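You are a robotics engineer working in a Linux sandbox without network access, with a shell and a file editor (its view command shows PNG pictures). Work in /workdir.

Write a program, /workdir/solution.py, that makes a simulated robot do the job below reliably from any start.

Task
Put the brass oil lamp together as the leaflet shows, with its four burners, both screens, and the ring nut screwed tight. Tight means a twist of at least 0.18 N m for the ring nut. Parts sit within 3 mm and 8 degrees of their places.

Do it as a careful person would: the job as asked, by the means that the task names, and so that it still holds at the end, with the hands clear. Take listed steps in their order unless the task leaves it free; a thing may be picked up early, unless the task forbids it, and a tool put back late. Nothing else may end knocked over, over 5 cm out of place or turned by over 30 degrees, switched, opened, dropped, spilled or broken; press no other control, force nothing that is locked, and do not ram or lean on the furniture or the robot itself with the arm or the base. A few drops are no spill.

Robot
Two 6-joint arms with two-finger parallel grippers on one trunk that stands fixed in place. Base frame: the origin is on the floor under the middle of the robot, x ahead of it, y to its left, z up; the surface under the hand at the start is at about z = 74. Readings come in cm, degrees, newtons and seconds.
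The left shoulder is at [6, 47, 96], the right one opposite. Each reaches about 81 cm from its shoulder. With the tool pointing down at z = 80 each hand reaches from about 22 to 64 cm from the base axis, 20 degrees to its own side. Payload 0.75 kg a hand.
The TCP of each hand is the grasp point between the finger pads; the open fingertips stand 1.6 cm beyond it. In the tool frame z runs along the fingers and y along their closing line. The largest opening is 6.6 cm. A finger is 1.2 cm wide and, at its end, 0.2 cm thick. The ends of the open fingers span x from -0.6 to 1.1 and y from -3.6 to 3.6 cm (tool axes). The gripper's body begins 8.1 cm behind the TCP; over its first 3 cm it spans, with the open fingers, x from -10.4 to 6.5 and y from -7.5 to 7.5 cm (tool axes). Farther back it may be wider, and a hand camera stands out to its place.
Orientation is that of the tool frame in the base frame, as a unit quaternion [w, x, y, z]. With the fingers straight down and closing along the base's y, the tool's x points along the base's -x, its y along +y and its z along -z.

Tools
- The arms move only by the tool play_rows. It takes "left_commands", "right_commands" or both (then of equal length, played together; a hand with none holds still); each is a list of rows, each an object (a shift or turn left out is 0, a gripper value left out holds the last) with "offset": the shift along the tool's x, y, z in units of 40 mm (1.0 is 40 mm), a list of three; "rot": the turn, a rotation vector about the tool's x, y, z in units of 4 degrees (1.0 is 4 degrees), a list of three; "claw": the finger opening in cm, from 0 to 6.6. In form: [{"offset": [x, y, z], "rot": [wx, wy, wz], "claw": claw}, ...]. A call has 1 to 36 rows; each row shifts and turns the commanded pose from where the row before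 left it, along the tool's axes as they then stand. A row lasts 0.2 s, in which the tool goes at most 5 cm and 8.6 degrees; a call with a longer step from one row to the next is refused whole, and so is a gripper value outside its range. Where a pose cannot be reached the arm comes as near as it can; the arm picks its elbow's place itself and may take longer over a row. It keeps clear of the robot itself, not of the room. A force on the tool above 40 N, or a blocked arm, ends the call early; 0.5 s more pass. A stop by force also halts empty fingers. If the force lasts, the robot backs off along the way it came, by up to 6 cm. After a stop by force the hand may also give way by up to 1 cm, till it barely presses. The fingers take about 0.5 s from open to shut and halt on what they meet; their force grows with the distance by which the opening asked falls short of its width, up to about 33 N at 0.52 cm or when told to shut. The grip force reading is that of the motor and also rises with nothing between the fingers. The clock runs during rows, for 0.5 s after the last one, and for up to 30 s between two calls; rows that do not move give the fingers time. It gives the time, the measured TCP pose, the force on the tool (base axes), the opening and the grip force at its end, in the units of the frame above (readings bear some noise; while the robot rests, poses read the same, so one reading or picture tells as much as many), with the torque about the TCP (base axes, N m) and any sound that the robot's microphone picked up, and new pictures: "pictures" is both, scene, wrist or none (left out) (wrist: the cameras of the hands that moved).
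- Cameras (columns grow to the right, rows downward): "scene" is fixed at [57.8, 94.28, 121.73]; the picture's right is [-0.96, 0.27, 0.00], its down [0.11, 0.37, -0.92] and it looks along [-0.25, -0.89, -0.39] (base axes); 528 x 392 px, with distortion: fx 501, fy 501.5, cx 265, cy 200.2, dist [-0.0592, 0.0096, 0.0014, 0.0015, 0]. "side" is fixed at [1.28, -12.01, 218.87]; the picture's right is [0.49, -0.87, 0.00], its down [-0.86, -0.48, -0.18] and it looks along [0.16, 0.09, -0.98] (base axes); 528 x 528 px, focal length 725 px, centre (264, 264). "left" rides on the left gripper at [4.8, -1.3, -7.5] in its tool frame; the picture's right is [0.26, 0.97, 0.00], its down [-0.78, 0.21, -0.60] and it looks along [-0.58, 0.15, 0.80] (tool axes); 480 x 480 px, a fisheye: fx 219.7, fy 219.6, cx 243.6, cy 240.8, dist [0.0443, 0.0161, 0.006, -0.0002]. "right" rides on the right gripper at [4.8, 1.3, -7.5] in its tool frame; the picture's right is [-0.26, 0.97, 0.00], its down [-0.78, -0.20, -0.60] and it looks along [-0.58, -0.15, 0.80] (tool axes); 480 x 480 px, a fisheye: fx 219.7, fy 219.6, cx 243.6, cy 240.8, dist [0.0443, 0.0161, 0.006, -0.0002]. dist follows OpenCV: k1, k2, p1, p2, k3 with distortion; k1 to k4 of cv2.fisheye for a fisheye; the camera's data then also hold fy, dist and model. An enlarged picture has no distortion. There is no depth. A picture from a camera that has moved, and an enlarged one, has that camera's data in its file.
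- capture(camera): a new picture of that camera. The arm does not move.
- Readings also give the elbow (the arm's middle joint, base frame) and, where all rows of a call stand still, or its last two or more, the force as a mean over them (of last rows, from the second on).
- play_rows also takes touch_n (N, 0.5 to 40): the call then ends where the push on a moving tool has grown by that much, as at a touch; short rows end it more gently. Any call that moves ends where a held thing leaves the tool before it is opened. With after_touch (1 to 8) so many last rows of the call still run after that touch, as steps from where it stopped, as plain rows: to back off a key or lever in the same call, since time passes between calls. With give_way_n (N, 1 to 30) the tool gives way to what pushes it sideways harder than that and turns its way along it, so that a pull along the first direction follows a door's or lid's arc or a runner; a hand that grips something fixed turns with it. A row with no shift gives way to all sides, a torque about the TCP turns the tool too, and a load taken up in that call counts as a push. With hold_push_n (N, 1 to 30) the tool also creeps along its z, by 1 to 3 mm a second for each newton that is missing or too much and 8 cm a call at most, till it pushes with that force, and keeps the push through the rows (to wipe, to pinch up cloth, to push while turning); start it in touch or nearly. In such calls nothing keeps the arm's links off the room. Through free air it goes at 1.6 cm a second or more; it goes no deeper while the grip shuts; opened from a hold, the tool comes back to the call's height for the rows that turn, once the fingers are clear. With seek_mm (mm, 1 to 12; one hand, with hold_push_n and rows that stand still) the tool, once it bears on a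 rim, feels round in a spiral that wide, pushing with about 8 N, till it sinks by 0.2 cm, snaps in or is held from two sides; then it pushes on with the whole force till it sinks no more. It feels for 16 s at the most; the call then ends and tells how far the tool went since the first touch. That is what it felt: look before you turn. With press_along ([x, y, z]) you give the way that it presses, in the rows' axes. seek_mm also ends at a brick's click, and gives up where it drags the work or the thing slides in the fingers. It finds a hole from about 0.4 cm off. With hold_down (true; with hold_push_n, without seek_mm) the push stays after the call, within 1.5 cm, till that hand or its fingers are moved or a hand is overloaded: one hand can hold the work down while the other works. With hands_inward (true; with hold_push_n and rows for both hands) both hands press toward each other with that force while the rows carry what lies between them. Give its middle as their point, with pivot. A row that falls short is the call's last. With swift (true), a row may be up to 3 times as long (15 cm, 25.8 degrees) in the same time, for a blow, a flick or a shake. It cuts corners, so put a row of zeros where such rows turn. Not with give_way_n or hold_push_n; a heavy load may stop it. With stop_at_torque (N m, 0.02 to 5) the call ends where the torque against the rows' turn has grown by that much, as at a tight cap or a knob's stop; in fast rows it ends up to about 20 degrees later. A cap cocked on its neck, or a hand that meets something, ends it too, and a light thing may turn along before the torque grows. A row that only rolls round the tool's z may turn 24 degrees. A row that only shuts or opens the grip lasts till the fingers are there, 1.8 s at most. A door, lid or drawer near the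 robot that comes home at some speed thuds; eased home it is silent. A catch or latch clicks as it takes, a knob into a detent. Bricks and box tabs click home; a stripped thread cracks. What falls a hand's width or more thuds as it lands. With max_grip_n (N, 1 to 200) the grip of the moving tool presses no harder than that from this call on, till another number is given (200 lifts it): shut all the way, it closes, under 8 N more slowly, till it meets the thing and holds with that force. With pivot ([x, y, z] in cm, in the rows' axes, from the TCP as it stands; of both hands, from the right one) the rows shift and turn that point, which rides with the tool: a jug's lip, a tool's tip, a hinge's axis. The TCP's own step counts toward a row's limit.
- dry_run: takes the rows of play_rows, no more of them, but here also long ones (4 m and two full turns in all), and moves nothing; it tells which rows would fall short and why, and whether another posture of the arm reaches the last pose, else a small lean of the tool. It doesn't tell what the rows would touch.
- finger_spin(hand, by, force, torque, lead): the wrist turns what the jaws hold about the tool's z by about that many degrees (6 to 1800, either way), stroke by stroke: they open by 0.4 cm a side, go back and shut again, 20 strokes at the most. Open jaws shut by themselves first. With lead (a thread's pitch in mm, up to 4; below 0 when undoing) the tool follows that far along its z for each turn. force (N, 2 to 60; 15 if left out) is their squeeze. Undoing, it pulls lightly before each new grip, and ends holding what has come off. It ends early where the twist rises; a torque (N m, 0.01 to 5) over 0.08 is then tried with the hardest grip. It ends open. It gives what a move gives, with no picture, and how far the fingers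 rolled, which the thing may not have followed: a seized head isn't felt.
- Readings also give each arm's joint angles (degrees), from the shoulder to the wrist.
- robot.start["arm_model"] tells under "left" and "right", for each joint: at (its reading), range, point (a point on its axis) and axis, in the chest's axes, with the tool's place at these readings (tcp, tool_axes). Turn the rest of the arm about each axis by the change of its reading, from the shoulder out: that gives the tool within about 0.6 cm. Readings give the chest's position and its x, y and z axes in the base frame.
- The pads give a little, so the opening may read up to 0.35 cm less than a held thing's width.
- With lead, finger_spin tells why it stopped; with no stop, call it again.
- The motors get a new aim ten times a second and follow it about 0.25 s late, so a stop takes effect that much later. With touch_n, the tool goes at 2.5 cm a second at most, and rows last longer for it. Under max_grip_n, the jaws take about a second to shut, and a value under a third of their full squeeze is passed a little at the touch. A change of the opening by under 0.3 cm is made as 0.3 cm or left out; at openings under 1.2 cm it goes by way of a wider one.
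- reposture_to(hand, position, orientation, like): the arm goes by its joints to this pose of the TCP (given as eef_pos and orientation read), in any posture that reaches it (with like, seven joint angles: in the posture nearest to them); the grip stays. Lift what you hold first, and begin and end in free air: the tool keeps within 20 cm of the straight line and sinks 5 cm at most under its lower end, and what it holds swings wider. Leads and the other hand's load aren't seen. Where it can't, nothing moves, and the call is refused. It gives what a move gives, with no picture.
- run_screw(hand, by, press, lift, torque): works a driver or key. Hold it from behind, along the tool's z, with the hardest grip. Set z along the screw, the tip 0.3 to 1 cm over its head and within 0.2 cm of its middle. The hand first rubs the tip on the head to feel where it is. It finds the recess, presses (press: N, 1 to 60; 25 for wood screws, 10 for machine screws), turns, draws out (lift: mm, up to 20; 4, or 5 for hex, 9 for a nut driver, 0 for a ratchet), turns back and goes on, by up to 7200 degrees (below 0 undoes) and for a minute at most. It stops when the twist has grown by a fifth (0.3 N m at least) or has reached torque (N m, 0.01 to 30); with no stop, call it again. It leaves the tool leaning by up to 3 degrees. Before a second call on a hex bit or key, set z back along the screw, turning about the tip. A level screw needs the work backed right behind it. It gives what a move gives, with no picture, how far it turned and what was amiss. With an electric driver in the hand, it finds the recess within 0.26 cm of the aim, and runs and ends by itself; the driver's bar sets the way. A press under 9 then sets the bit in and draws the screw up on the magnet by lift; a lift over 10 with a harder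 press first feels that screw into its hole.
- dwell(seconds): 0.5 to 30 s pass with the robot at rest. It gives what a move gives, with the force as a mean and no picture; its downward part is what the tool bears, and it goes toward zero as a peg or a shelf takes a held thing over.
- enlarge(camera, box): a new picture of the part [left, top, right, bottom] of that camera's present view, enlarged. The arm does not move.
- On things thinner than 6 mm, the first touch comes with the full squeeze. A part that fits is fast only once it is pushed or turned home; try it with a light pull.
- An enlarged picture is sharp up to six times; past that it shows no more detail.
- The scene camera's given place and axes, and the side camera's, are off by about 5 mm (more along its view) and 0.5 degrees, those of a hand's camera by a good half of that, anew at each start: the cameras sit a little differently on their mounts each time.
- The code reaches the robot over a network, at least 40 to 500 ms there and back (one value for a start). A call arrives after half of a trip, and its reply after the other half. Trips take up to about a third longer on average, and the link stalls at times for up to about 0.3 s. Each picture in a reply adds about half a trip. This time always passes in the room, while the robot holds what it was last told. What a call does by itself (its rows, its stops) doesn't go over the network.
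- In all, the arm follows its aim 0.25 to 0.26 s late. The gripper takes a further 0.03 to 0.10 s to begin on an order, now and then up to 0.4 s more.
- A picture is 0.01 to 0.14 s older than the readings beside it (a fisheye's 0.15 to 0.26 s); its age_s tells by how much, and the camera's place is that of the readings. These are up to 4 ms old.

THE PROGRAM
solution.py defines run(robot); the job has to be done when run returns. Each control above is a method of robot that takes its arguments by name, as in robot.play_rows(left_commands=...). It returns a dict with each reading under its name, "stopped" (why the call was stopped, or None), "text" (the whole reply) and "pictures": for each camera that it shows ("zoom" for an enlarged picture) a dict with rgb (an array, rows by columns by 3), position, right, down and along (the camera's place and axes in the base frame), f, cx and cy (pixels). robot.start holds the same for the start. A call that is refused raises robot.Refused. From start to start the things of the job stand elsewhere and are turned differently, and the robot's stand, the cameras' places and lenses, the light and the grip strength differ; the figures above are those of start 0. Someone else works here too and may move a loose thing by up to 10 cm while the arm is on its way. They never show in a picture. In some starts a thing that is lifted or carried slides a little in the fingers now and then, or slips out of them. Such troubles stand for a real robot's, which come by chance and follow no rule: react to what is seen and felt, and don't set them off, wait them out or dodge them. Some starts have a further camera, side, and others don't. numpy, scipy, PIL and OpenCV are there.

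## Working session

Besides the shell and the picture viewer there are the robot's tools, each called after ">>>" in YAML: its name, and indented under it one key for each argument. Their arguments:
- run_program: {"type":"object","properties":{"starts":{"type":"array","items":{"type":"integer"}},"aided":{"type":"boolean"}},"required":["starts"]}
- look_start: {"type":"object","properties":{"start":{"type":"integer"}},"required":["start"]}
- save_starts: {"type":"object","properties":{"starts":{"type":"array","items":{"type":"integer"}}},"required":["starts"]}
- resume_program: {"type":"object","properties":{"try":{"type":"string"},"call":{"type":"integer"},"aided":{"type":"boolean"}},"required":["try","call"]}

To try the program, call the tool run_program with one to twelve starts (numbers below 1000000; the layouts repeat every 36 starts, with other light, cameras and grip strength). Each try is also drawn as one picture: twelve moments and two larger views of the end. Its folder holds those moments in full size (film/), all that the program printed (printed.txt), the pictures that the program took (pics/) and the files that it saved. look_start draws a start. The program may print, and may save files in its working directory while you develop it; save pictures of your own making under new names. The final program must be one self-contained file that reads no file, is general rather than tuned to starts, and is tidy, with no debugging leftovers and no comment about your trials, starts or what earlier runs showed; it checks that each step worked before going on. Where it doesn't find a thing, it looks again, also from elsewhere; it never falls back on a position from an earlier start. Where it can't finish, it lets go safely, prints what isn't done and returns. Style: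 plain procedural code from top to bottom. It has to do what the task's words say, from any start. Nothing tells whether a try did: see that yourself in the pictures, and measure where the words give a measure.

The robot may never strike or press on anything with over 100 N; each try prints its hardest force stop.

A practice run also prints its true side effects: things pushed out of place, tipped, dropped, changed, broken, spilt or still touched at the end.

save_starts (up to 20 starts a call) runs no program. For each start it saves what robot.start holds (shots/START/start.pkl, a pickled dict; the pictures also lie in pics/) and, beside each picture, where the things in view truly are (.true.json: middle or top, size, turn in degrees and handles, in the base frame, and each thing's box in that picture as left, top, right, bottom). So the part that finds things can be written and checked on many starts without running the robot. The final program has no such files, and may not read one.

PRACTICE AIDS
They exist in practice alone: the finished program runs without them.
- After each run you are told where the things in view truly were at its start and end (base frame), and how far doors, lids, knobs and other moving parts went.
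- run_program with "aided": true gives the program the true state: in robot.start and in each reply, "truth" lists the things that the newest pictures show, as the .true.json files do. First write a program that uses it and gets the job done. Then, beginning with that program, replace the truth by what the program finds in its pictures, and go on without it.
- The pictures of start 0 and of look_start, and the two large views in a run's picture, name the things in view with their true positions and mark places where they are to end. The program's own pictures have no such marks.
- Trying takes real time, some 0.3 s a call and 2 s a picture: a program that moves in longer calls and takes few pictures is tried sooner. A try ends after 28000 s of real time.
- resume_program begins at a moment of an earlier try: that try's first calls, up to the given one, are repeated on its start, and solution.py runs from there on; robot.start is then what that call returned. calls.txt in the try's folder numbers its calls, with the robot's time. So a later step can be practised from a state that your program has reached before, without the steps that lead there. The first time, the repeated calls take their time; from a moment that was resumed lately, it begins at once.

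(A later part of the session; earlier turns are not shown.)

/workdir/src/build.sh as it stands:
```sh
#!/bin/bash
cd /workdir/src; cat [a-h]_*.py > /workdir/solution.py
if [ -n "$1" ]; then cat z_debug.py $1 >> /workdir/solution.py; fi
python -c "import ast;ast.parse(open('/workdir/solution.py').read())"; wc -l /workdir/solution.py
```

View /workdir/dev/g.png

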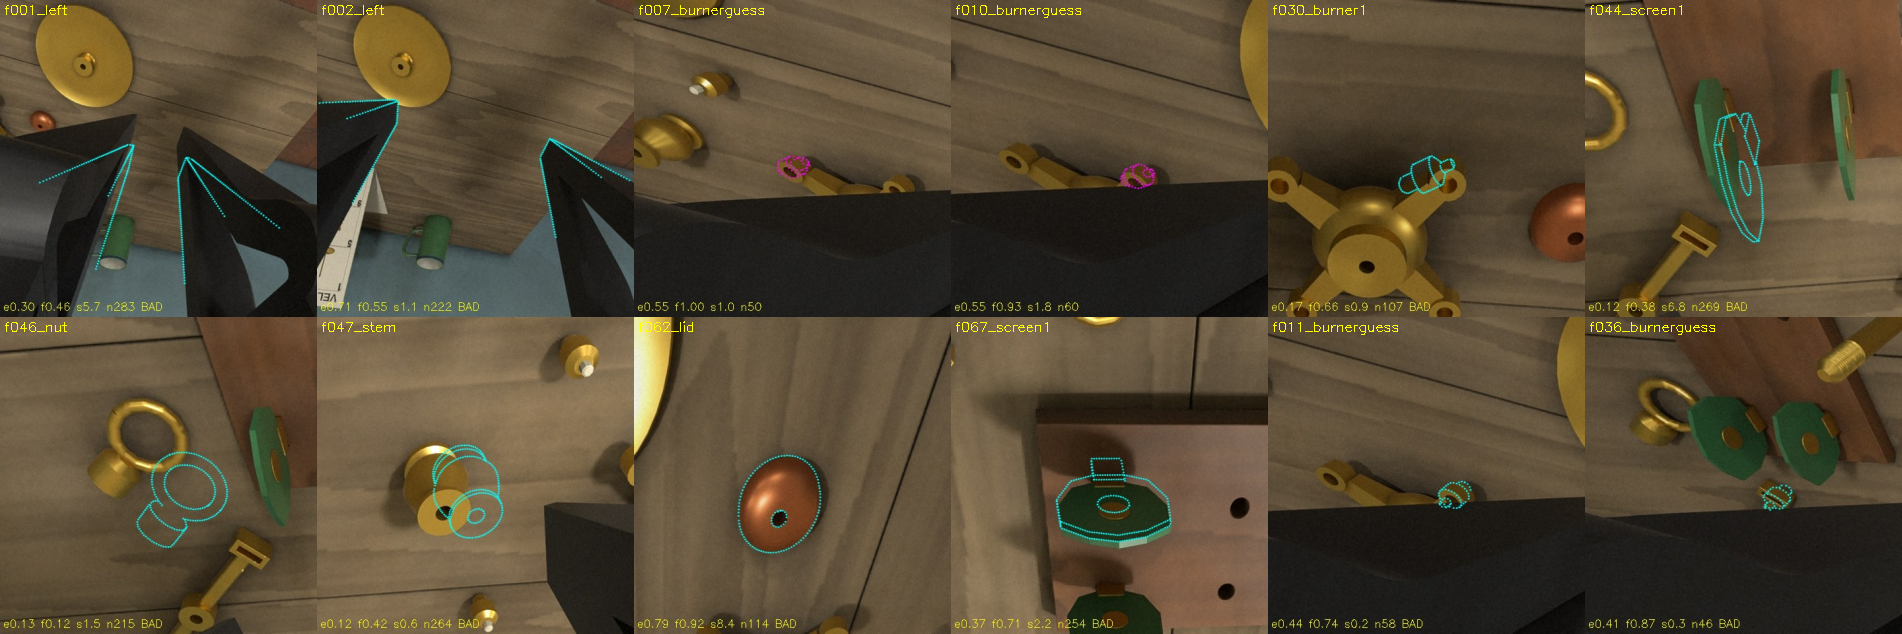

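```bash
cd /workdir; ls; cat build.sh; wc -l src/*; cat src/a_geometry.py
```

```text
dev
pics
runs
shots
solution.py
src
start0
  236 src/a_geometry.py
  114 src/b_filter.py
    4 src/build.sh
  264 src/c_vision.py
  218 src/d_motion.py
  192 src/e_survey.py
    7 src/x_survey.py
   73 src/z_debug.py
 1108 total
"""Puts the brass oil lamp together with two arms and their hand cameras.

Lengths are in cm and angles in radians unless degrees are named. Poses are 4 x 4 matrices.
One Kalman filter holds the arms' joint offsets, the camera mounts and the pose of every part;
it is fed by fitting the parts' outlines to the edges in enlarged pictures.
"""
import cv2
import numpy as np
from scipy.spatial.transform import Rotation

TABLE = 74.0
HANDS = ("left", "right")
OTHER = {"left": "right", "right": "left"}
OPEN = 6.6


class Trouble(Exception):
    """A step did not work out."""


# ---------------------------------------------------------------- poses

def rot_x(a):
    return np.array([[1, 0, 0], [0, np.cos(a), -np.sin(a)], [0, np.sin(a), np.cos(a)]])


def rot_y(a):
    return np.array([[np.cos(a), 0, np.sin(a)], [0, 1, 0], [-np.sin(a), 0, np.cos(a)]])


def rot_z(a):
    return np.array([[np.cos(a), -np.sin(a), 0], [np.sin(a), np.cos(a), 0], [0, 0, 1]])


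def rotation(vector):
    return cv2.Rodrigues(np.array(vector, float))[0]


def rotation_vector(matrix):
    return Rotation.from_matrix(matrix).as_rotvec()


def frame(position=(0, 0, 0), axes=np.eye(3)):
    pose = np.eye(4)
    pose[:3, :3], pose[:3, 3] = axes, position
    return pose


def inverse(pose):
    return frame(-pose[:3, :3].T @ pose[:3, 3], pose[:3, :3].T)


def apply(pose, points):
    return np.asarray(points) @ pose[:3, :3].T + pose[:3, 3]


def nudged(pose, twist):
    """The pose shifted by twist[:3] and turned about its own origin by twist[3:]."""
    return frame(pose[:3, 3] + twist[:3], rotation(twist[3:]) @ pose[:3, :3])


def difference(to, start):
    return np.r_[to[:3, 3] - start[:3, 3], rotation_vector(to[:3, :3] @ start[:3, :3].T)]


def raised(pose, height):
    return frame(pose[:3, 3] + (0, 0, height), pose[:3, :3])


def turned(degrees):
    return frame(axes=rot_z(np.radians(degrees)))


def pointing(azimuth, tilt):
    """Tool axes that lean by tilt degrees from straight down toward the azimuth, the jaws level."""
    return rot_z(np.radians(azimuth)) @ rot_y(np.pi - np.radians(tilt))


def unit(vectors):
    return vectors / (np.linalg.norm(vectors, axis=-1, keepdims=True) + 1e-12)


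def length(vector):
    return float(np.linalg.norm(vector))


# ---------------------------------------------------------------- arms

SHOULDER = {"left": np.array([6.0, 47, 96]), "right": np.array([6.0, -47, 96])}
UPPER_ARM, FOREARM, WRIST_TO_TCP, ELBOW_BEND = 30.59, 30.0, 19.97, np.radians(11.31)
LOWEST = np.radians([-150, -100, 20, -150, 12, -171])
HIGHEST = np.radians([150, 69.3, 170, 150, 123, 171])


def arm_frames(hand, q):
    """The frames of the six joints, and last that of the tool."""
    waist = rot_z(q[0])
    elbow = SHOULDER[hand] + waist @ rot_y(q[1] + ELBOW_BEND)[:, 2] * UPPER_ARM
    forearm = waist @ rot_y(q[1] + q[2])
    wrist = elbow + forearm[:, 2] * FOREARM
    rolled = forearm @ rot_z(q[3])
    tool = rolled @ rot_y(q[4]) @ rot_z(q[5])
    points = np.array([SHOULDER[hand], SHOULDER[hand], elbow, elbow, wrist, wrist])
    axes = np.array([waist[:, 2], waist[:, 1], waist[:, 1], forearm[:, 2], rolled[:, 1], tool[:, 2]])
    return points, axes, frame(wrist + tool[:, 2] * WRIST_TO_TCP, tool)


def forward(hand, q):
    return arm_frames(hand, q)[2]


def solve_joints(hand, tool):
    """Joint angles for a tool pose, or None if the wrist is too far away."""
    wrist = tool[:3, 3] - tool[:3, 2] * WRIST_TO_TCP - SHOULDER[hand]
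    reach = length(wrist)
    if not 5 < reach < UPPER_ARM + FOREARM:
        return None
    waist = np.arctan2(wrist[1], wrist[0])
    at_shoulder = np.arccos((UPPER_ARM ** 2 + reach ** 2 - FOREARM ** 2) / (2 * UPPER_ARM * reach))
    at_elbow = np.arccos((UPPER_ARM ** 2 + FOREARM ** 2 - reach ** 2) / (2 * UPPER_ARM * FOREARM))
    shoulder = np.arctan2(np.hypot(wrist[0], wrist[1]), wrist[2]) - at_shoulder - ELBOW_BEND
    elbow = np.pi - at_elbow + ELBOW_BEND
    rest = (rot_z(waist) @ rot_y(shoulder + elbow)).T @ tool[:3, :3]
    return np.array([waist, shoulder, elbow, np.arctan2(rest[1, 2], rest[0, 2]),
                     np.arccos(np.clip(rest[2, 2], -1, 1)), np.arctan2(rest[2, 1], -rest[2, 0])])


# ---------------------------------------------------------------- shapes

def lathe(profile, sides=32, at=(0, 0, 0)):
    angles = np.arange(sides) * 2 * np.pi / sides
    return np.array([np.c_[r * np.cos(angles), r * np.sin(angles), np.full(sides, z)] for r, z in profile]) + at


def bored(profile, sides=32):
    """A turned part with the hole for the lamp's rod."""
    return lathe([(0.44, 1), (0.44, 0), *profile, (0.44, profile[-1][1]), (0.44, 1)], sides)


def prism(sections):
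    """Rectangles (x0, x1, y0, y1) stacked at heights z."""
    return np.array([[(x1, y1, z), (x0, y1, z), (x0, y0, z), (x1, y0, z)] for x0, x1, y0, y1, z in sections], float)


def block(x0, x1, y0, y1, z0, z1):
    x, y = (x0 + x1) / 2, (y0 + y1) / 2
    return prism([(x, x, y, y, z0), (x0, x1, y0, y1, z0), (x0, x1, y0, y1, z1), (x, x, y, y, z1)])


def beam(sections):
    """A bar along x with sections (x, half width, bottom, top)."""
    return np.array([[(x, w, low), (x, w, high), (x, -w, high), (x, -w, low)] for x, w, low, high in sections], float)


def copies(solids, count):
    return [solid @ rot_z(2 * np.pi * k / count).T for k in range(count) for solid in solids]


def mesh(*solids):
    """Quads, edges and surface points of solids that are given as stacked rings."""
    vertices, faces, edges, beside = [], [], [], []
    for rings in solids:
        count, n = rings.shape[:2]
        first_vertex, first_face = len(vertices), len(faces)
        closed = np.allclose(rings[0], rings[-1])
        vertices += list(rings.reshape(-1, 3))
        for i in range(count - 1):
            for j in range(n):
                a, b, face = first_vertex + i * n + j, first_vertex + i * n + (j + 1) % n, first_face + i * n + j
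                faces.append((a, b, b + n, a + n))
                edges.append((a, a + n))
                beside.append((face, first_face + i * n + (j - 1) % n))
                if i or closed:
                    edges.append((a, b))
                    beside.append((face, first_face + (i - 1) % (count - 1) * n + j))
    vertices, faces, edges, beside = map(np.array, (vertices, faces, edges, beside))
    quads = vertices[faces]
    areas = np.cross(quads[:, 2] - quads[:, 0], quads[:, 3] - quads[:, 1]) / 2
    normals, sizes = unit(areas), np.cumsum(np.linalg.norm(areas, axis=1))
    chosen = quads[np.searchsorted(sizes, np.linspace(0, sizes[-1], 402)[1:-1])]
    s, t = (np.arange(400)[:, None] * k % 1 for k in (0.755, 0.570))
    cloud = (chosen[:, 0] * (1 - s) + chosen[:, 1] * s) * (1 - t) + (chosen[:, 3] * (1 - s) + chosen[:, 2] * s) * t
    middle = (vertices.max(0) + vertices.min(0)) / 2
    return {"vertices": vertices, "faces": faces, "edges": edges, "beside": beside, "normals": normals,
            "centres": quads.mean(1), "sharp": (normals[beside[:, 0]] * normals[beside[:, 1]]).sum(1) < 0.7,
            "cloud": cloud, "middle": middle, "radius": np.linalg.norm(vertices - middle, axis=1).max()}


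ROD_TOP, SOCKET_RADIUS, SLOT_RADIUS = 21.1, 6.2, 7.5
SCREEN_HALF = [(0.8, 1.65), (2.0, 2.2), (2.8, 4.0), (2.7, 6.0), (1.4, 6.95)]
SCREEN_RIM = np.array(SCREEN_HALF + [(0, 7.3)] + [(-y, z) for y, z in SCREEN_HALF[::-1]])
SHAPES = {
    "foot": mesh(lathe([(0, 0), (6.2, 0), (6.2, 0.55), (1.6, 1.75), (1.6, 2.4), (0.39, 2.4)], 48),
                 lathe([(0.39, 2.4), (0.39, 8), (0.39, 14), (0.39, 20.65), (0.19, ROD_TOP), (0, ROD_TOP)], 16)),
    "stem": mesh(bored([(1.5, 0), (1.5, 0.39), (1.05, 0.75), (1.58, 1.29), (1.79, 1.84), (1.65, 2.6),
                        (0.83, 3.84), (1.39, 4.2), (1.39, 4.5)])),
    "dish": mesh(bored([(2, 0), (7.59, 0.7), (7.59, 0.92), (1.4, 0.7), (1.4, 2.4)], 48)),
    "font": mesh(bored([(1.6, 0), (2.79, 0.66), (3.3, 2.05), (2.88, 2.92), (2.2, 3.3), (2.2, 4.2)]),
                 *copies([lathe([(0, 1.78), (0.95, 1.78), (0.95, 3.1), (0.5, 3.1), (0.5, 2), (0, 2)], 20,
                                (SOCKET_RADIUS, 0, 0)),
                          beam([(2.4, 0.95, 0.77, 2.68), (5.45, 0.7, 1.61, 2.81)])], 4)),
    "lid": mesh(bored([(2.4, 0), (2.4, 0.8), (2.2, 1.14), (1.56, 1.56), (0.8, 1.75), (0.5, 1.8)])),
    "bracket": mesh(bored([(1.2, 0), (1.2, 1.5)]),
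                    *copies([prism([(-a, a, -b, b, z) for a, b, z in [(0, 0, 0), (0.58, 1.18, 0), (0.58, 1.18, 1.41),
                                    (0.26, 0.86, 1.41), (0.26, 0.86, 0.3), (0, 0, 0.3)]]) + (SLOT_RADIUS, 0, 0),
                             beam([(1.1, 0.45, 0.05, 0.98), (6.92, 0.45, 0.05, 0.98)])], 2)),
    "spacer": mesh(bored([(1.1, 0), (1.1, 0.29), (0.9, 0.58), (1.39, 0.9), (1.39, 1.8), (0.9, 2.12),
                          (1.1, 2.41), (1.1, 2.7)])),
    "nut": mesh(lathe([(0, 1), (0.38, 1), (0.38, 0.2), (0.59, 0), (1.2, 0), (1.2, 1.5), (0.58, 2.08), (0, 2.08)], 12),
                lathe([(1.77 + 0.345 * np.cos(a), 0.345 * np.sin(a)) for a in np.linspace(0, 2 * np.pi, 13)], 28)
                @ rot_x(np.pi / 2).T + (0, 0, 3.9)),
    "burner": mesh(lathe([(0, 0), (0.29, 0), (0.46, 0.2), (0.46, 1.1), (0.8, 1.1), (0.8, 2.2), (0.32, 2.58),
                          (0.27, 2.58), (0.27, 3.1), (0.19, 3.2), (0, 3.2)], 24)),
    "screen": mesh(np.array([np.c_[np.full(11, x), (SCREEN_RIM - (0, 4.5)) * k + (0, 4.5)]
                             for x, k in [(-0.15, 0), (-0.15, 1), (0.15, 1), (0.15, 0)]]),
                   block(-0.19, 0.19, -0.8, 0.8, 0, 2.2),
                   lathe([(0, -0.2), (0.8, -0.2), (0.8, 0.2), (0, 0.2)], 16) @ rot_y(np.pi / 2).T + (0, 0, 4.6)),
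    "holder": mesh(block(-5.75, 5.75, -9.25, 9.25, 0, 1.7)),
    "leaflet": mesh(prism([(x, x + 0.3, -21, 21, z) for x, z in [(0, 0), (6, 8.8), (12, 17.6), (18, 26.5)]])),
}
COLOURS = {"lid": "copper", "screen": "screen", "holder": "wood", "leaflet": "paper", "fingers": "dark"}

# A finger as sections (x0, x1, inner face, outer face, z) in the tool frame, and the rest of the hand as boxes.
FINGER = [(-2.4, 2.2, 0.8, 3.1, -8.1), (-2.8, 3.3, 0.75, 3.1, -6.1), (-2.6, 3.2, 0.68, 3.0, -5.2),
          (-2.13, 2.0, 0.56, 2.67, -4.0), (-0.11, 0.89, -0.01, 0.17, 1.6), (0.39, 0.39, 0.08, 0.08, 1.6)]
HAND_BOXES = [(-2.2, 2.2, -7.5, 7.5, -11, -8.1), (2, 6.5, -2.6, 2.6, -10, -7.2), (-10.6, -2, -2.5, 2.5, -15, -9.8),
              (-3.3, 3.3, -3.3, 3.3, -23, -11)]


def fingers(width, sections):
    one = prism([(x0, x1, width / 2 + y0, width / 2 + y1, z) for x0, x1, y0, y1, z in sections])
    return [one, (one * (1, -1, 1))[:, ::-1]]


def kind(name):
    return name.split()[0]cat: build.sh: No such file or directory
```

```bash
cd /workdir; cat src/b_filter.py src/c_vision.py
```

```text
# ---------------------------------------------------------------- what is known, and how well

NODES = {}   # name -> parent, pose in the parent's frame, and the six places it has in COVARIANCE
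ARMS = {}    # hand -> readings, joint offsets and the pose last commanded
COVARIANCE = np.zeros((6 * 30, 6 * 30))
STRAY = np.r_[[0.12] * 3, np.radians([0.2] * 3)]   # what joint offsets leave unexplained of a tool's pose


def spread(x, y, z, about_x, about_y, about_z):
    return np.r_[x, y, z, np.radians([about_x, about_y, about_z])]


def pose_of(name):
    if name is None:
        return np.eye(4)
    node = NODES[name]
    if kind(name) == "joints":
        arm = ARMS[name.split()[1]]
        return forward(name.split()[1], arm["joints"] + arm["offsets"])
    return pose_of(node["parent"]) @ node["pose"]


def put(name, parent, pose, deviation):
    """Believe a thing to be at a pose in the room, tied to a parent, with deviations in the parent's axes."""
    used = {node["index"].start for other, node in NODES.items() if other != name}
    first = next(i for i in range(0, len(COVARIANCE), 6) if i not in used)
    index = slice(first, first + 6)
    NODES[name] = {"parent": parent, "pose": inverse(pose_of(parent)) @ pose, "index": index}
    COVARIANCE[index, :] = COVARIANCE[:, index] = 0
    loosen(name, deviation)


def loosen(name, deviation):
    index = NODES[name]["index"]
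    COVARIANCE[index, index] += np.diag(np.square(deviation))


def sensitivity(name, point):
    """How the filter's unknowns shift and turn a point that rides with the node."""
    matrix = np.zeros((6, len(COVARIANCE)))
    while name is not None:
        node = NODES[name]
        if kind(name) == "joints":
            arm = ARMS[name.split()[1]]
            points, axes, _ = arm_frames(name.split()[1], arm["joints"] + arm["offsets"])
            matrix[:, node["index"]] = np.c_[np.cross(axes, point - points), axes].T
        else:
            axes = pose_of(node["parent"])[:3, :3]
            lever = np.cross(axes.T, point - pose_of(name)[:3, 3]).T
            matrix[:, node["index"]] = np.block([[axes, lever], [np.zeros((3, 3)), axes]])
        name = node["parent"]
    return matrix


def believe(fit):
    """Take a fit into the filter."""
    cross = COVARIANCE @ fit["sensitivity"].T
    gain = np.linalg.inv(np.eye(6) + fit["information"] @ fit["sensitivity"] @ cross)
    change = cross @ gain @ fit["pull"]
    COVARIANCE[:] -= cross @ gain @ fit["information"] @ cross.T
    COVARIANCE[:] = (COVARIANCE + COVARIANCE.T) / 2
    for name, node in NODES.items():
        if kind(name) == "joints":
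            ARMS[name.split()[1]]["offsets"] += change[node["index"]]
        else:
            node["pose"] = nudged(node["pose"], change[node["index"]])


def read_tool(reply, hand):
    w, x, y, z = reply[hand + "_orientation"]
    return frame(reply[hand + "_eef_pos"], Rotation.from_quat([x, y, z, w]).as_matrix())


def note(reply):
    """Take over the readings. The farther an arm has moved, the less its last stray still holds."""
    for hand, arm in ARMS.items():
        joints = solve_joints(hand, read_tool(reply, hand))
        moved = np.abs(joints - arm["joints"]) @ (1, 1, 1, 0.4, 0.4, 0.2)
        kept = np.exp(-moved / 1.5 - min(10 * moved, 0.04))
        node = NODES[hand]
        node["pose"] = nudged(np.eye(4), kept * difference(node["pose"], np.eye(4)))
        COVARIANCE[node["index"], :] *= kept
        COVARIANCE[:, node["index"]] *= kept
        loosen(hand, STRAY * np.sqrt(1 - kept ** 2))
        arm.update(joints=joints, width=reply[hand + "_gripper_width"], torque=np.array(reply[hand + "_torque"]))
    return reply


def camera_pose(picture):
    left, _, right = np.linalg.svd(np.c_[picture["right"], picture["down"], picture["along"]])
    return frame(picture["position"], left @ right)


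def begin(robot):
    NODES.clear()
    ARMS.clear()
    for hand in HANDS:
        tool, picture = read_tool(robot.start, hand), robot.start["pictures"][hand]
        ARMS[hand] = {"joints": solve_joints(hand, tool), "offsets": np.zeros(6), "command": tool, "lens": picture,
                      "sense": np.zeros(6), "lag": np.array([-FRICTION, FRICTION])}
        put("joints " + hand, None, np.eye(4), np.radians([1.2, 1.2, 1.2, 2.5, 2.5, 3]))
        put(hand, "joints " + hand, tool, STRAY)
        put("camera " + hand, hand, camera_pose(picture), spread(0.3, 0.3, 0.3, 0.3, 0.3, 0.3))
    note(robot.start)


def things():
    return [name for name in NODES if kind(name) in SHAPES]


def held(hand):
    return next((name for name in things() if NODES[name]["parent"] == hand), None)


# ---------------------------------------------------------------- pictures

def fisheye_radius(picture, angle):
    return angle * np.polyval([*picture["dist"][::-1], 1], angle ** 2)


def pixels(picture, points):
    """Where points given in the camera's frame show in the picture."""
    x, y, z = np.atleast_2d(points).T
    if picture.get("model") == "fisheye":
        radius = np.hypot(x, y) + 1e-12
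        scale = fisheye_radius(picture, np.arctan2(radius, z)) / radius
    else:
        scale = 1 / np.maximum(z, 1e-2)
    return np.c_[picture["cx"] - 0.5 + picture["f"] * x * scale,
                 picture["cy"] - 0.5 + picture.get("fy", picture["f"]) * y * scale]


def rays(picture, places):
    """The directions, in the camera's frame, that places in the picture look along."""
    flat = (np.atleast_2d(places) + 0.5 - (picture["cx"], picture["cy"])) / picture["f"]
    if picture.get("model") != "fisheye":
        return unit(np.c_[flat, np.ones(len(flat))])
    angles = np.linspace(0, 1.5, 300)
    angle = np.interp(np.linalg.norm(flat, axis=1), fisheye_radius(picture, angles), angles)
    return np.c_[unit(flat) * np.sin(angle)[:, None], np.cos(angle)]


def inside(picture, places, border=3):
    return ((places > border) & (places < np.array(picture["rgb"].shape[1::-1]) - 1 - border)).all(1)


def step(value, softness):
    return 0.5 + 0.5 * np.tanh(value / softness / 2)


def prepared(picture, hand):
    """The picture with a soft mask for each material."""
    smooth = cv2.GaussianBlur(picture["rgb"].astype(np.float32), (0, 0), 0.8)
    red, green, blue = np.moveaxis(smooth, 2, 0)
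    yellow, ruddy = np.log(((red + green) / 2 + 4) / (blue + 4)), np.log((red + 4) / (green + 4))
    brass = step(yellow - 1.7 * ruddy - 0.36, 0.04) * step(ruddy + 0.04, 0.02) * step(yellow - 0.45, 0.04)
    shine = step(red - 238, 5) * step(green - 205, 8)
    leaf = step(-ruddy - 0.08, 0.02) * step(yellow - 0.05, 0.03)
    return {**picture, "hand": hand, "smooth": smooth, "brass": np.maximum(brass, shine), "green": leaf,
            "screen": np.maximum(leaf, brass),
            "copper": step(ruddy - 0.47, 0.03) * (1 - brass), "wood": step(ruddy - 0.29, 0.02) * (1 - brass),
            "paper": step(blue - 105, 8) * step(yellow - 0.02, 0.02) * step(0.3 - yellow, 0.02),
            "dark": step(0.25 - yellow, 0.04) * step(85 - green, 8) * (1 - leaf),
            "table": step(yellow - 0.24, 0.03) * step(ruddy - 0.05, 0.02) * step(0.3 - ruddy, 0.02) * (1 - brass)}


def wide_picture(robot, hand):
    return prepared(robot.capture(camera=hand)["pictures"][hand], hand)


def close_picture(robot, hand, points, margin):
    """An enlarged picture of points in the room and the margin round them, or None if they are out of view."""
    lens, seen = ARMS[hand]["lens"], apply(inverse(pose_of("camera " + hand)), np.atleast_2d(points))
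    seen = seen[unit(seen)[:, 2] > 0.55]
    if not len(seen):
        return None
    places = pixels(lens, seen)
    low, high = places.min(0), places.max(0)
    half = int(np.clip((high - low).max() / 2 + margin * lens["f"] / length(seen.mean(0)), 40, 170))
    u, v = np.clip((low + high) / 2, half, np.array(lens["rgb"].shape[1::-1]) - half).astype(int).tolist()
    reply = robot.enlarge(camera=hand, box=[u - half, v - half, u + half, v + half])
    return prepared(reply["pictures"]["zoom"], hand)


# ---------------------------------------------------------------- fitting shapes to pictures

def facing(shape, eye):
    return ((eye - shape["centres"]) * shape["normals"]).sum(1) > 0


def covered(shape, pose, points, gap=0.12):
    """Which points, in the camera's frame, lie more than a gap behind the shape at that pose."""
    result = np.zeros(len(points), bool)
    directions, middle = unit(points), apply(pose, shape["middle"])
    near = np.nonzero(np.linalg.norm(np.cross(directions, middle), axis=1) < shape["radius"])[0]
    if not len(near):
        return result
    front = facing(shape, inverse(pose)[:3, 3])
    quads, normals = apply(pose, shape["vertices"])[shape["faces"][front]], shape["normals"][front] @ pose[:3, :3].T
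    sides = np.cross(np.roll(quads, -1, 1), quads).reshape(-1, 3).astype(np.float32)
    face, ray = np.nonzero((sides @ directions[near].T.astype(np.float32) >= -1e-6).reshape(-1, 4, len(near)).all(1))
    ray = near[ray]
    depth = (normals[face] * quads[face, 0]).sum(1) / np.minimum((normals[face] * directions[ray]).sum(1), -1e-9)
    result[ray[(depth > 0) & (depth < np.linalg.norm(points[ray], axis=1) - gap)]] = True
    return result


def in_view(picture, without=()):
    """Shape, pose in the camera's frame and colour of all that may hide something from a picture's camera."""
    view, hand = inverse(pose_of("camera " + picture["hand"])), picture["hand"]
    bodies = [(SHAPES[kind(name)], view @ pose_of(name), COLOURS.get(kind(name), "brass"))
              for name in things() if name not in without and name != "leaflet"]
    other = fingers(ARMS[OTHER[hand]]["width"], FINGER) + [block(*box) for box in HAND_BOXES]
    return bodies + [(mesh(*fingers(ARMS[hand]["width"], FINGER)), view @ pose_of(hand), "dark"),
                     (mesh(*other), view @ pose_of(OTHER[hand]), "dark")]


def outline(picture, shape, pose, colour, bodies):
    """Points on the shape's visible edges, the way each edge faces, and whether it stands out from the rest."""
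    front = facing(shape, inverse(pose)[:3, 3])[shape["beside"]]
    rim = front[:, 0] != front[:, 1]
    chosen = np.nonzero(rim | (front[:, 0] & shape["sharp"]))[0]
    ends = apply(pose, shape["vertices"])[shape["edges"][chosen]]
    spans = np.linalg.norm(np.cross(unit(ends[:, 0]), unit(ends[:, 1])), axis=1) * picture["f"]
    marks = np.r_[0, np.cumsum(spans)]
    along = np.arange(1, marks[-1], 3.0)
    edge = np.searchsorted(marks, along) - 1
    points = ends[edge, 0] + (ends[edge, 1] - ends[edge, 0]) * ((along - marks[edge]) / spans[edge])[:, None]
    kept = np.nonzero(inside(picture, pixels(picture, points)))[0]
    kept = kept[::1 + len(kept) // 500]
    edge, points = edge[kept], points[kept]
    outward = unit(np.cross(points, ends[edge, 1] - ends[edge, 0]))
    faces = shape["normals"][shape["beside"][chosen[edge]]].sum(1) @ pose[:3, :3].T
    outward *= np.sign((outward * faces).sum(1))[:, None]
    aside = outward * np.linalg.norm(points, axis=1, keepdims=True) * 4 / picture["f"]
    hidden = covered(shape, pose, points)
    alone = rim[chosen[edge]] & ~covered(shape, pose, points + aside, -99)
    for body, place, material in bodies:
        hidden |= covered(body, place, np.r_[points + aside, points - aside], 0.05).reshape(2, -1).any(0)
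        if material == colour:
            alone &= ~covered(body, place, points + aside, -99)
    normals = unit(pixels(picture, points + aside / 100) - pixels(picture, points))
    return apply(inverse(pose), points[~hidden]), normals[~hidden], alone[~hidden]


def nearest_edges(picture, places, normals, alone, colour, blur):
    """How far along each normal the picture's edge lies, and how much that can be trusted."""
    reach = int(3 * blur + 3)
    steps = np.arange(-reach - 3, reach + 4)
    u, v = ((places[:, k, None] + normals[:, k, None] * steps).astype(np.float32) for k in (0, 1))
    colours, mask = (cv2.remap(picture[layer], u, v, cv2.INTER_LINEAR, borderMode=cv2.BORDER_REPLICATE)
                     for layer in ("smooth", colour))
    red, green, blue = np.moveaxis(colours[:, 4:-2] - colours[:, 2:-4], 2, 0)
    slope = np.sqrt((red + green + blue) ** 2 / 9 + 3 * ((red + green) / 2 - blue) ** 2 + 3 * (red - green) ** 2)
    before, here, after = slope[:, :-2], slope[:, 1:-1], slope[:, 2:]
    offsets = steps[4:-4] + np.clip(0.5 * (before - after) / np.minimum(before - 2 * here + after, -1e-6), -0.5, 0.5)
    within, beyond = mask[:, 1:-7], mask[:, 7:-1]
    likely = np.where(alone[:, None], (0.15 + 0.85 * within) * (1 - 0.7 * beyond),
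                      0.5 * (0.15 + 0.85 * np.maximum(within, beyond)))
    weights = (likely * (here >= before) * (here > after) * here ** 2 / (here ** 2 + 144)
               * np.exp(-0.5 * (offsets / blur) ** 2))
    total = weights.sum(1)
    return (weights * offsets).sum(1) / (total + 1e-9), total / (total + 0.15)


def silhouette(picture, shape, pose, shrink=1):
    canvas = np.zeros(np.array(picture["rgb"].shape[:2]) // shrink, np.uint8)
    vertices = apply(pose, shape["vertices"])
    faces = shape["faces"][facing(shape, inverse(pose)[:3, 3])]
    places = np.clip((pixels(picture, vertices) + 0.5) / shrink - 0.5, -2000, 2000)
    for quad in np.round(places * 8).astype(np.int32)[faces[(vertices[faces, 2] > 0.3).all(1)]]:
        cv2.fillConvexPoly(canvas, quad, 1, shift=3)
    return canvas


def evidence(picture, colour, bodies, depth):
    """A small map: 1 for the colour, -1 for other colours, 0 where something known explains or hides it."""
    size = tuple(np.array(picture["rgb"].shape[1::-1]) // 3)
    result = cv2.resize(2 * picture[colour] - 1, size, interpolation=cv2.INTER_AREA)
    for shape, pose, material in bodies:
        if material == colour or material != "wood" and length(apply(pose, shape["middle"])) < depth + 5:
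            result[silhouette(picture, shape, pose, 3) > 0] = 0
    return result


def best_shift(picture, signs, shape, pose, reach):
    """The shift in pixels, up to reach, that lays the shape best on a map of evidence, and how well it lies."""
    body = silhouette(picture, shape, pose, 3).astype(np.float32)
    ring = cv2.dilate(body, np.ones((5, 5), np.uint8)) - body
    if body.sum() < 4 or ring.sum() < 4:
        return np.zeros(2), 0.0
    reach = int(reach / 3) + 1
    scores = cv2.matchTemplate(np.pad(signs, reach), body / body.sum() - ring / ring.sum(), cv2.TM_CCORR) / 2
    v, u = np.unravel_index(scores.argmax(), scores.shape)
    return 3.0 * (np.array([u, v]) - reach), float(scores.max())


def relation(name, hand):
    """How the filter's unknowns shift and turn a thing as a hand's camera sees it."""
    origin, axes = pose_of(name)[:3, 3], pose_of("camera " + hand)[:3, :3]
    return np.kron(np.eye(2), axes.T) @ (sensitivity(name, origin) - sensitivity("camera " + hand, origin))


def fit(picture, name, shape=None):
    """Fit a thing's outline to a picture, starting from what the filter believes. None if too little shows."""
    bodies = in_view(picture, [name, *LOST])
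    colour = COLOURS.get(kind(name), "brass")
    if shape is None:
        shape = SHAPES[kind(name)]
    else:
        colour, bodies = "dark", []
    start, matrix = inverse(pose_of("camera " + picture["hand"])) @ pose_of(name), relation(name, picture["hand"])
    prior, twist, blur = matrix @ COVARIANCE @ matrix.T, np.zeros(6), None
    for round_ in range(14):
        pose = nudged(start, twist)
        if round_ in (0, 1, 4, 8, 12):
            local, normals, alone = outline(picture, shape, pose, colour, bodies)
            if len(local) < 15:
                return None
        points = apply(pose, local)
        places = pixels(picture, points)
        slopes = np.stack([((pixels(picture, points + e) - places) * normals).sum(1) for e in np.eye(3) * 1e-3], 1) * 1e3
        slopes = np.c_[slopes, np.cross(points - pose[:3, 3], slopes)]
        if blur is None:
            doubt = np.sqrt(np.percentile(((slopes @ prior) * slopes).sum(1), 85))
            blur, shift = np.clip(doubt, 3, 9), np.zeros(2)
            if doubt > 5:
                signs = evidence(picture, colour, bodies, length(points.mean(0)))
                shift = best_shift(picture, signs, shape, pose, min(3.5 * doubt, 180))[0]
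            offsets, trust = normals @ shift, np.ones(len(places))
        else:
            offsets, trust = nearest_edges(picture, places, normals, alone, colour, blur)
            blur = max(1.5, blur * 0.82)
        noise = (0.7 * blur / 1.5) ** 2 + (0.012 * picture["f"] / points[:, 2]) ** 2
        weights = trust / noise * min(0.2, 25 / len(places))
        information = slopes.T @ (slopes * weights[:, None])
        pull = slopes.T @ (weights * (offsets + slopes @ twist))
        push = np.linalg.solve(np.eye(6) + information @ prior, pull)
        twist = prior @ push
    u, v = np.clip(places - 3 * normals, 0, np.array(picture["rgb"].shape[1::-1]) - 1).round().astype(int).T
    return {"sensitivity": matrix, "information": information, "pull": pull, "places": places,
            "edges": float(np.average(trust, weights=0.3 + alone)), "filled": float(picture[colour][v, u].mean()),
            "surprise": float(np.sqrt(max(push @ twist, 0)))}


def sound(result):
    return result is not None and result["edges"] > 0.5 and result["filled"] > 0.55 and result["surprise"] < 7


def observe(picture, name):
    """Refine a thing's pose from a picture. True if it is where it was thought to be, None if it doesn't show."""
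    result = None if picture is None else fit(picture, name)
    if sound(result):
        believe(result)
    return None if result is None else sound(result)


def doubt_about(name, hand):
    """How far off a thing may be from where a hand's camera expects it."""
    matrix = relation(name, hand)[:3]
    return float(np.sqrt(np.linalg.eigvalsh(matrix @ COVARIANCE @ matrix.T)[-1]))


def look(robot, hand, name):
    points = apply(pose_of(name), SHAPES[kind(name)]["cloud"])
    return observe(close_picture(robot, hand, points, 0.6 + 2.5 * doubt_about(name, hand)), name)


def showing(hand, name):
    """The share of a thing that a hand's camera has in clear view."""
    picture = {"hand": hand}
    points = apply(inverse(pose_of("camera " + hand)) @ pose_of(name), SHAPES[kind(name)]["cloud"][::8])
    clear = unit(points)[:, 2] > 0.6
    for shape, pose, _ in in_view(picture, [name]):
        clear &= ~covered(shape, pose, points)
    return clear.mean()
```

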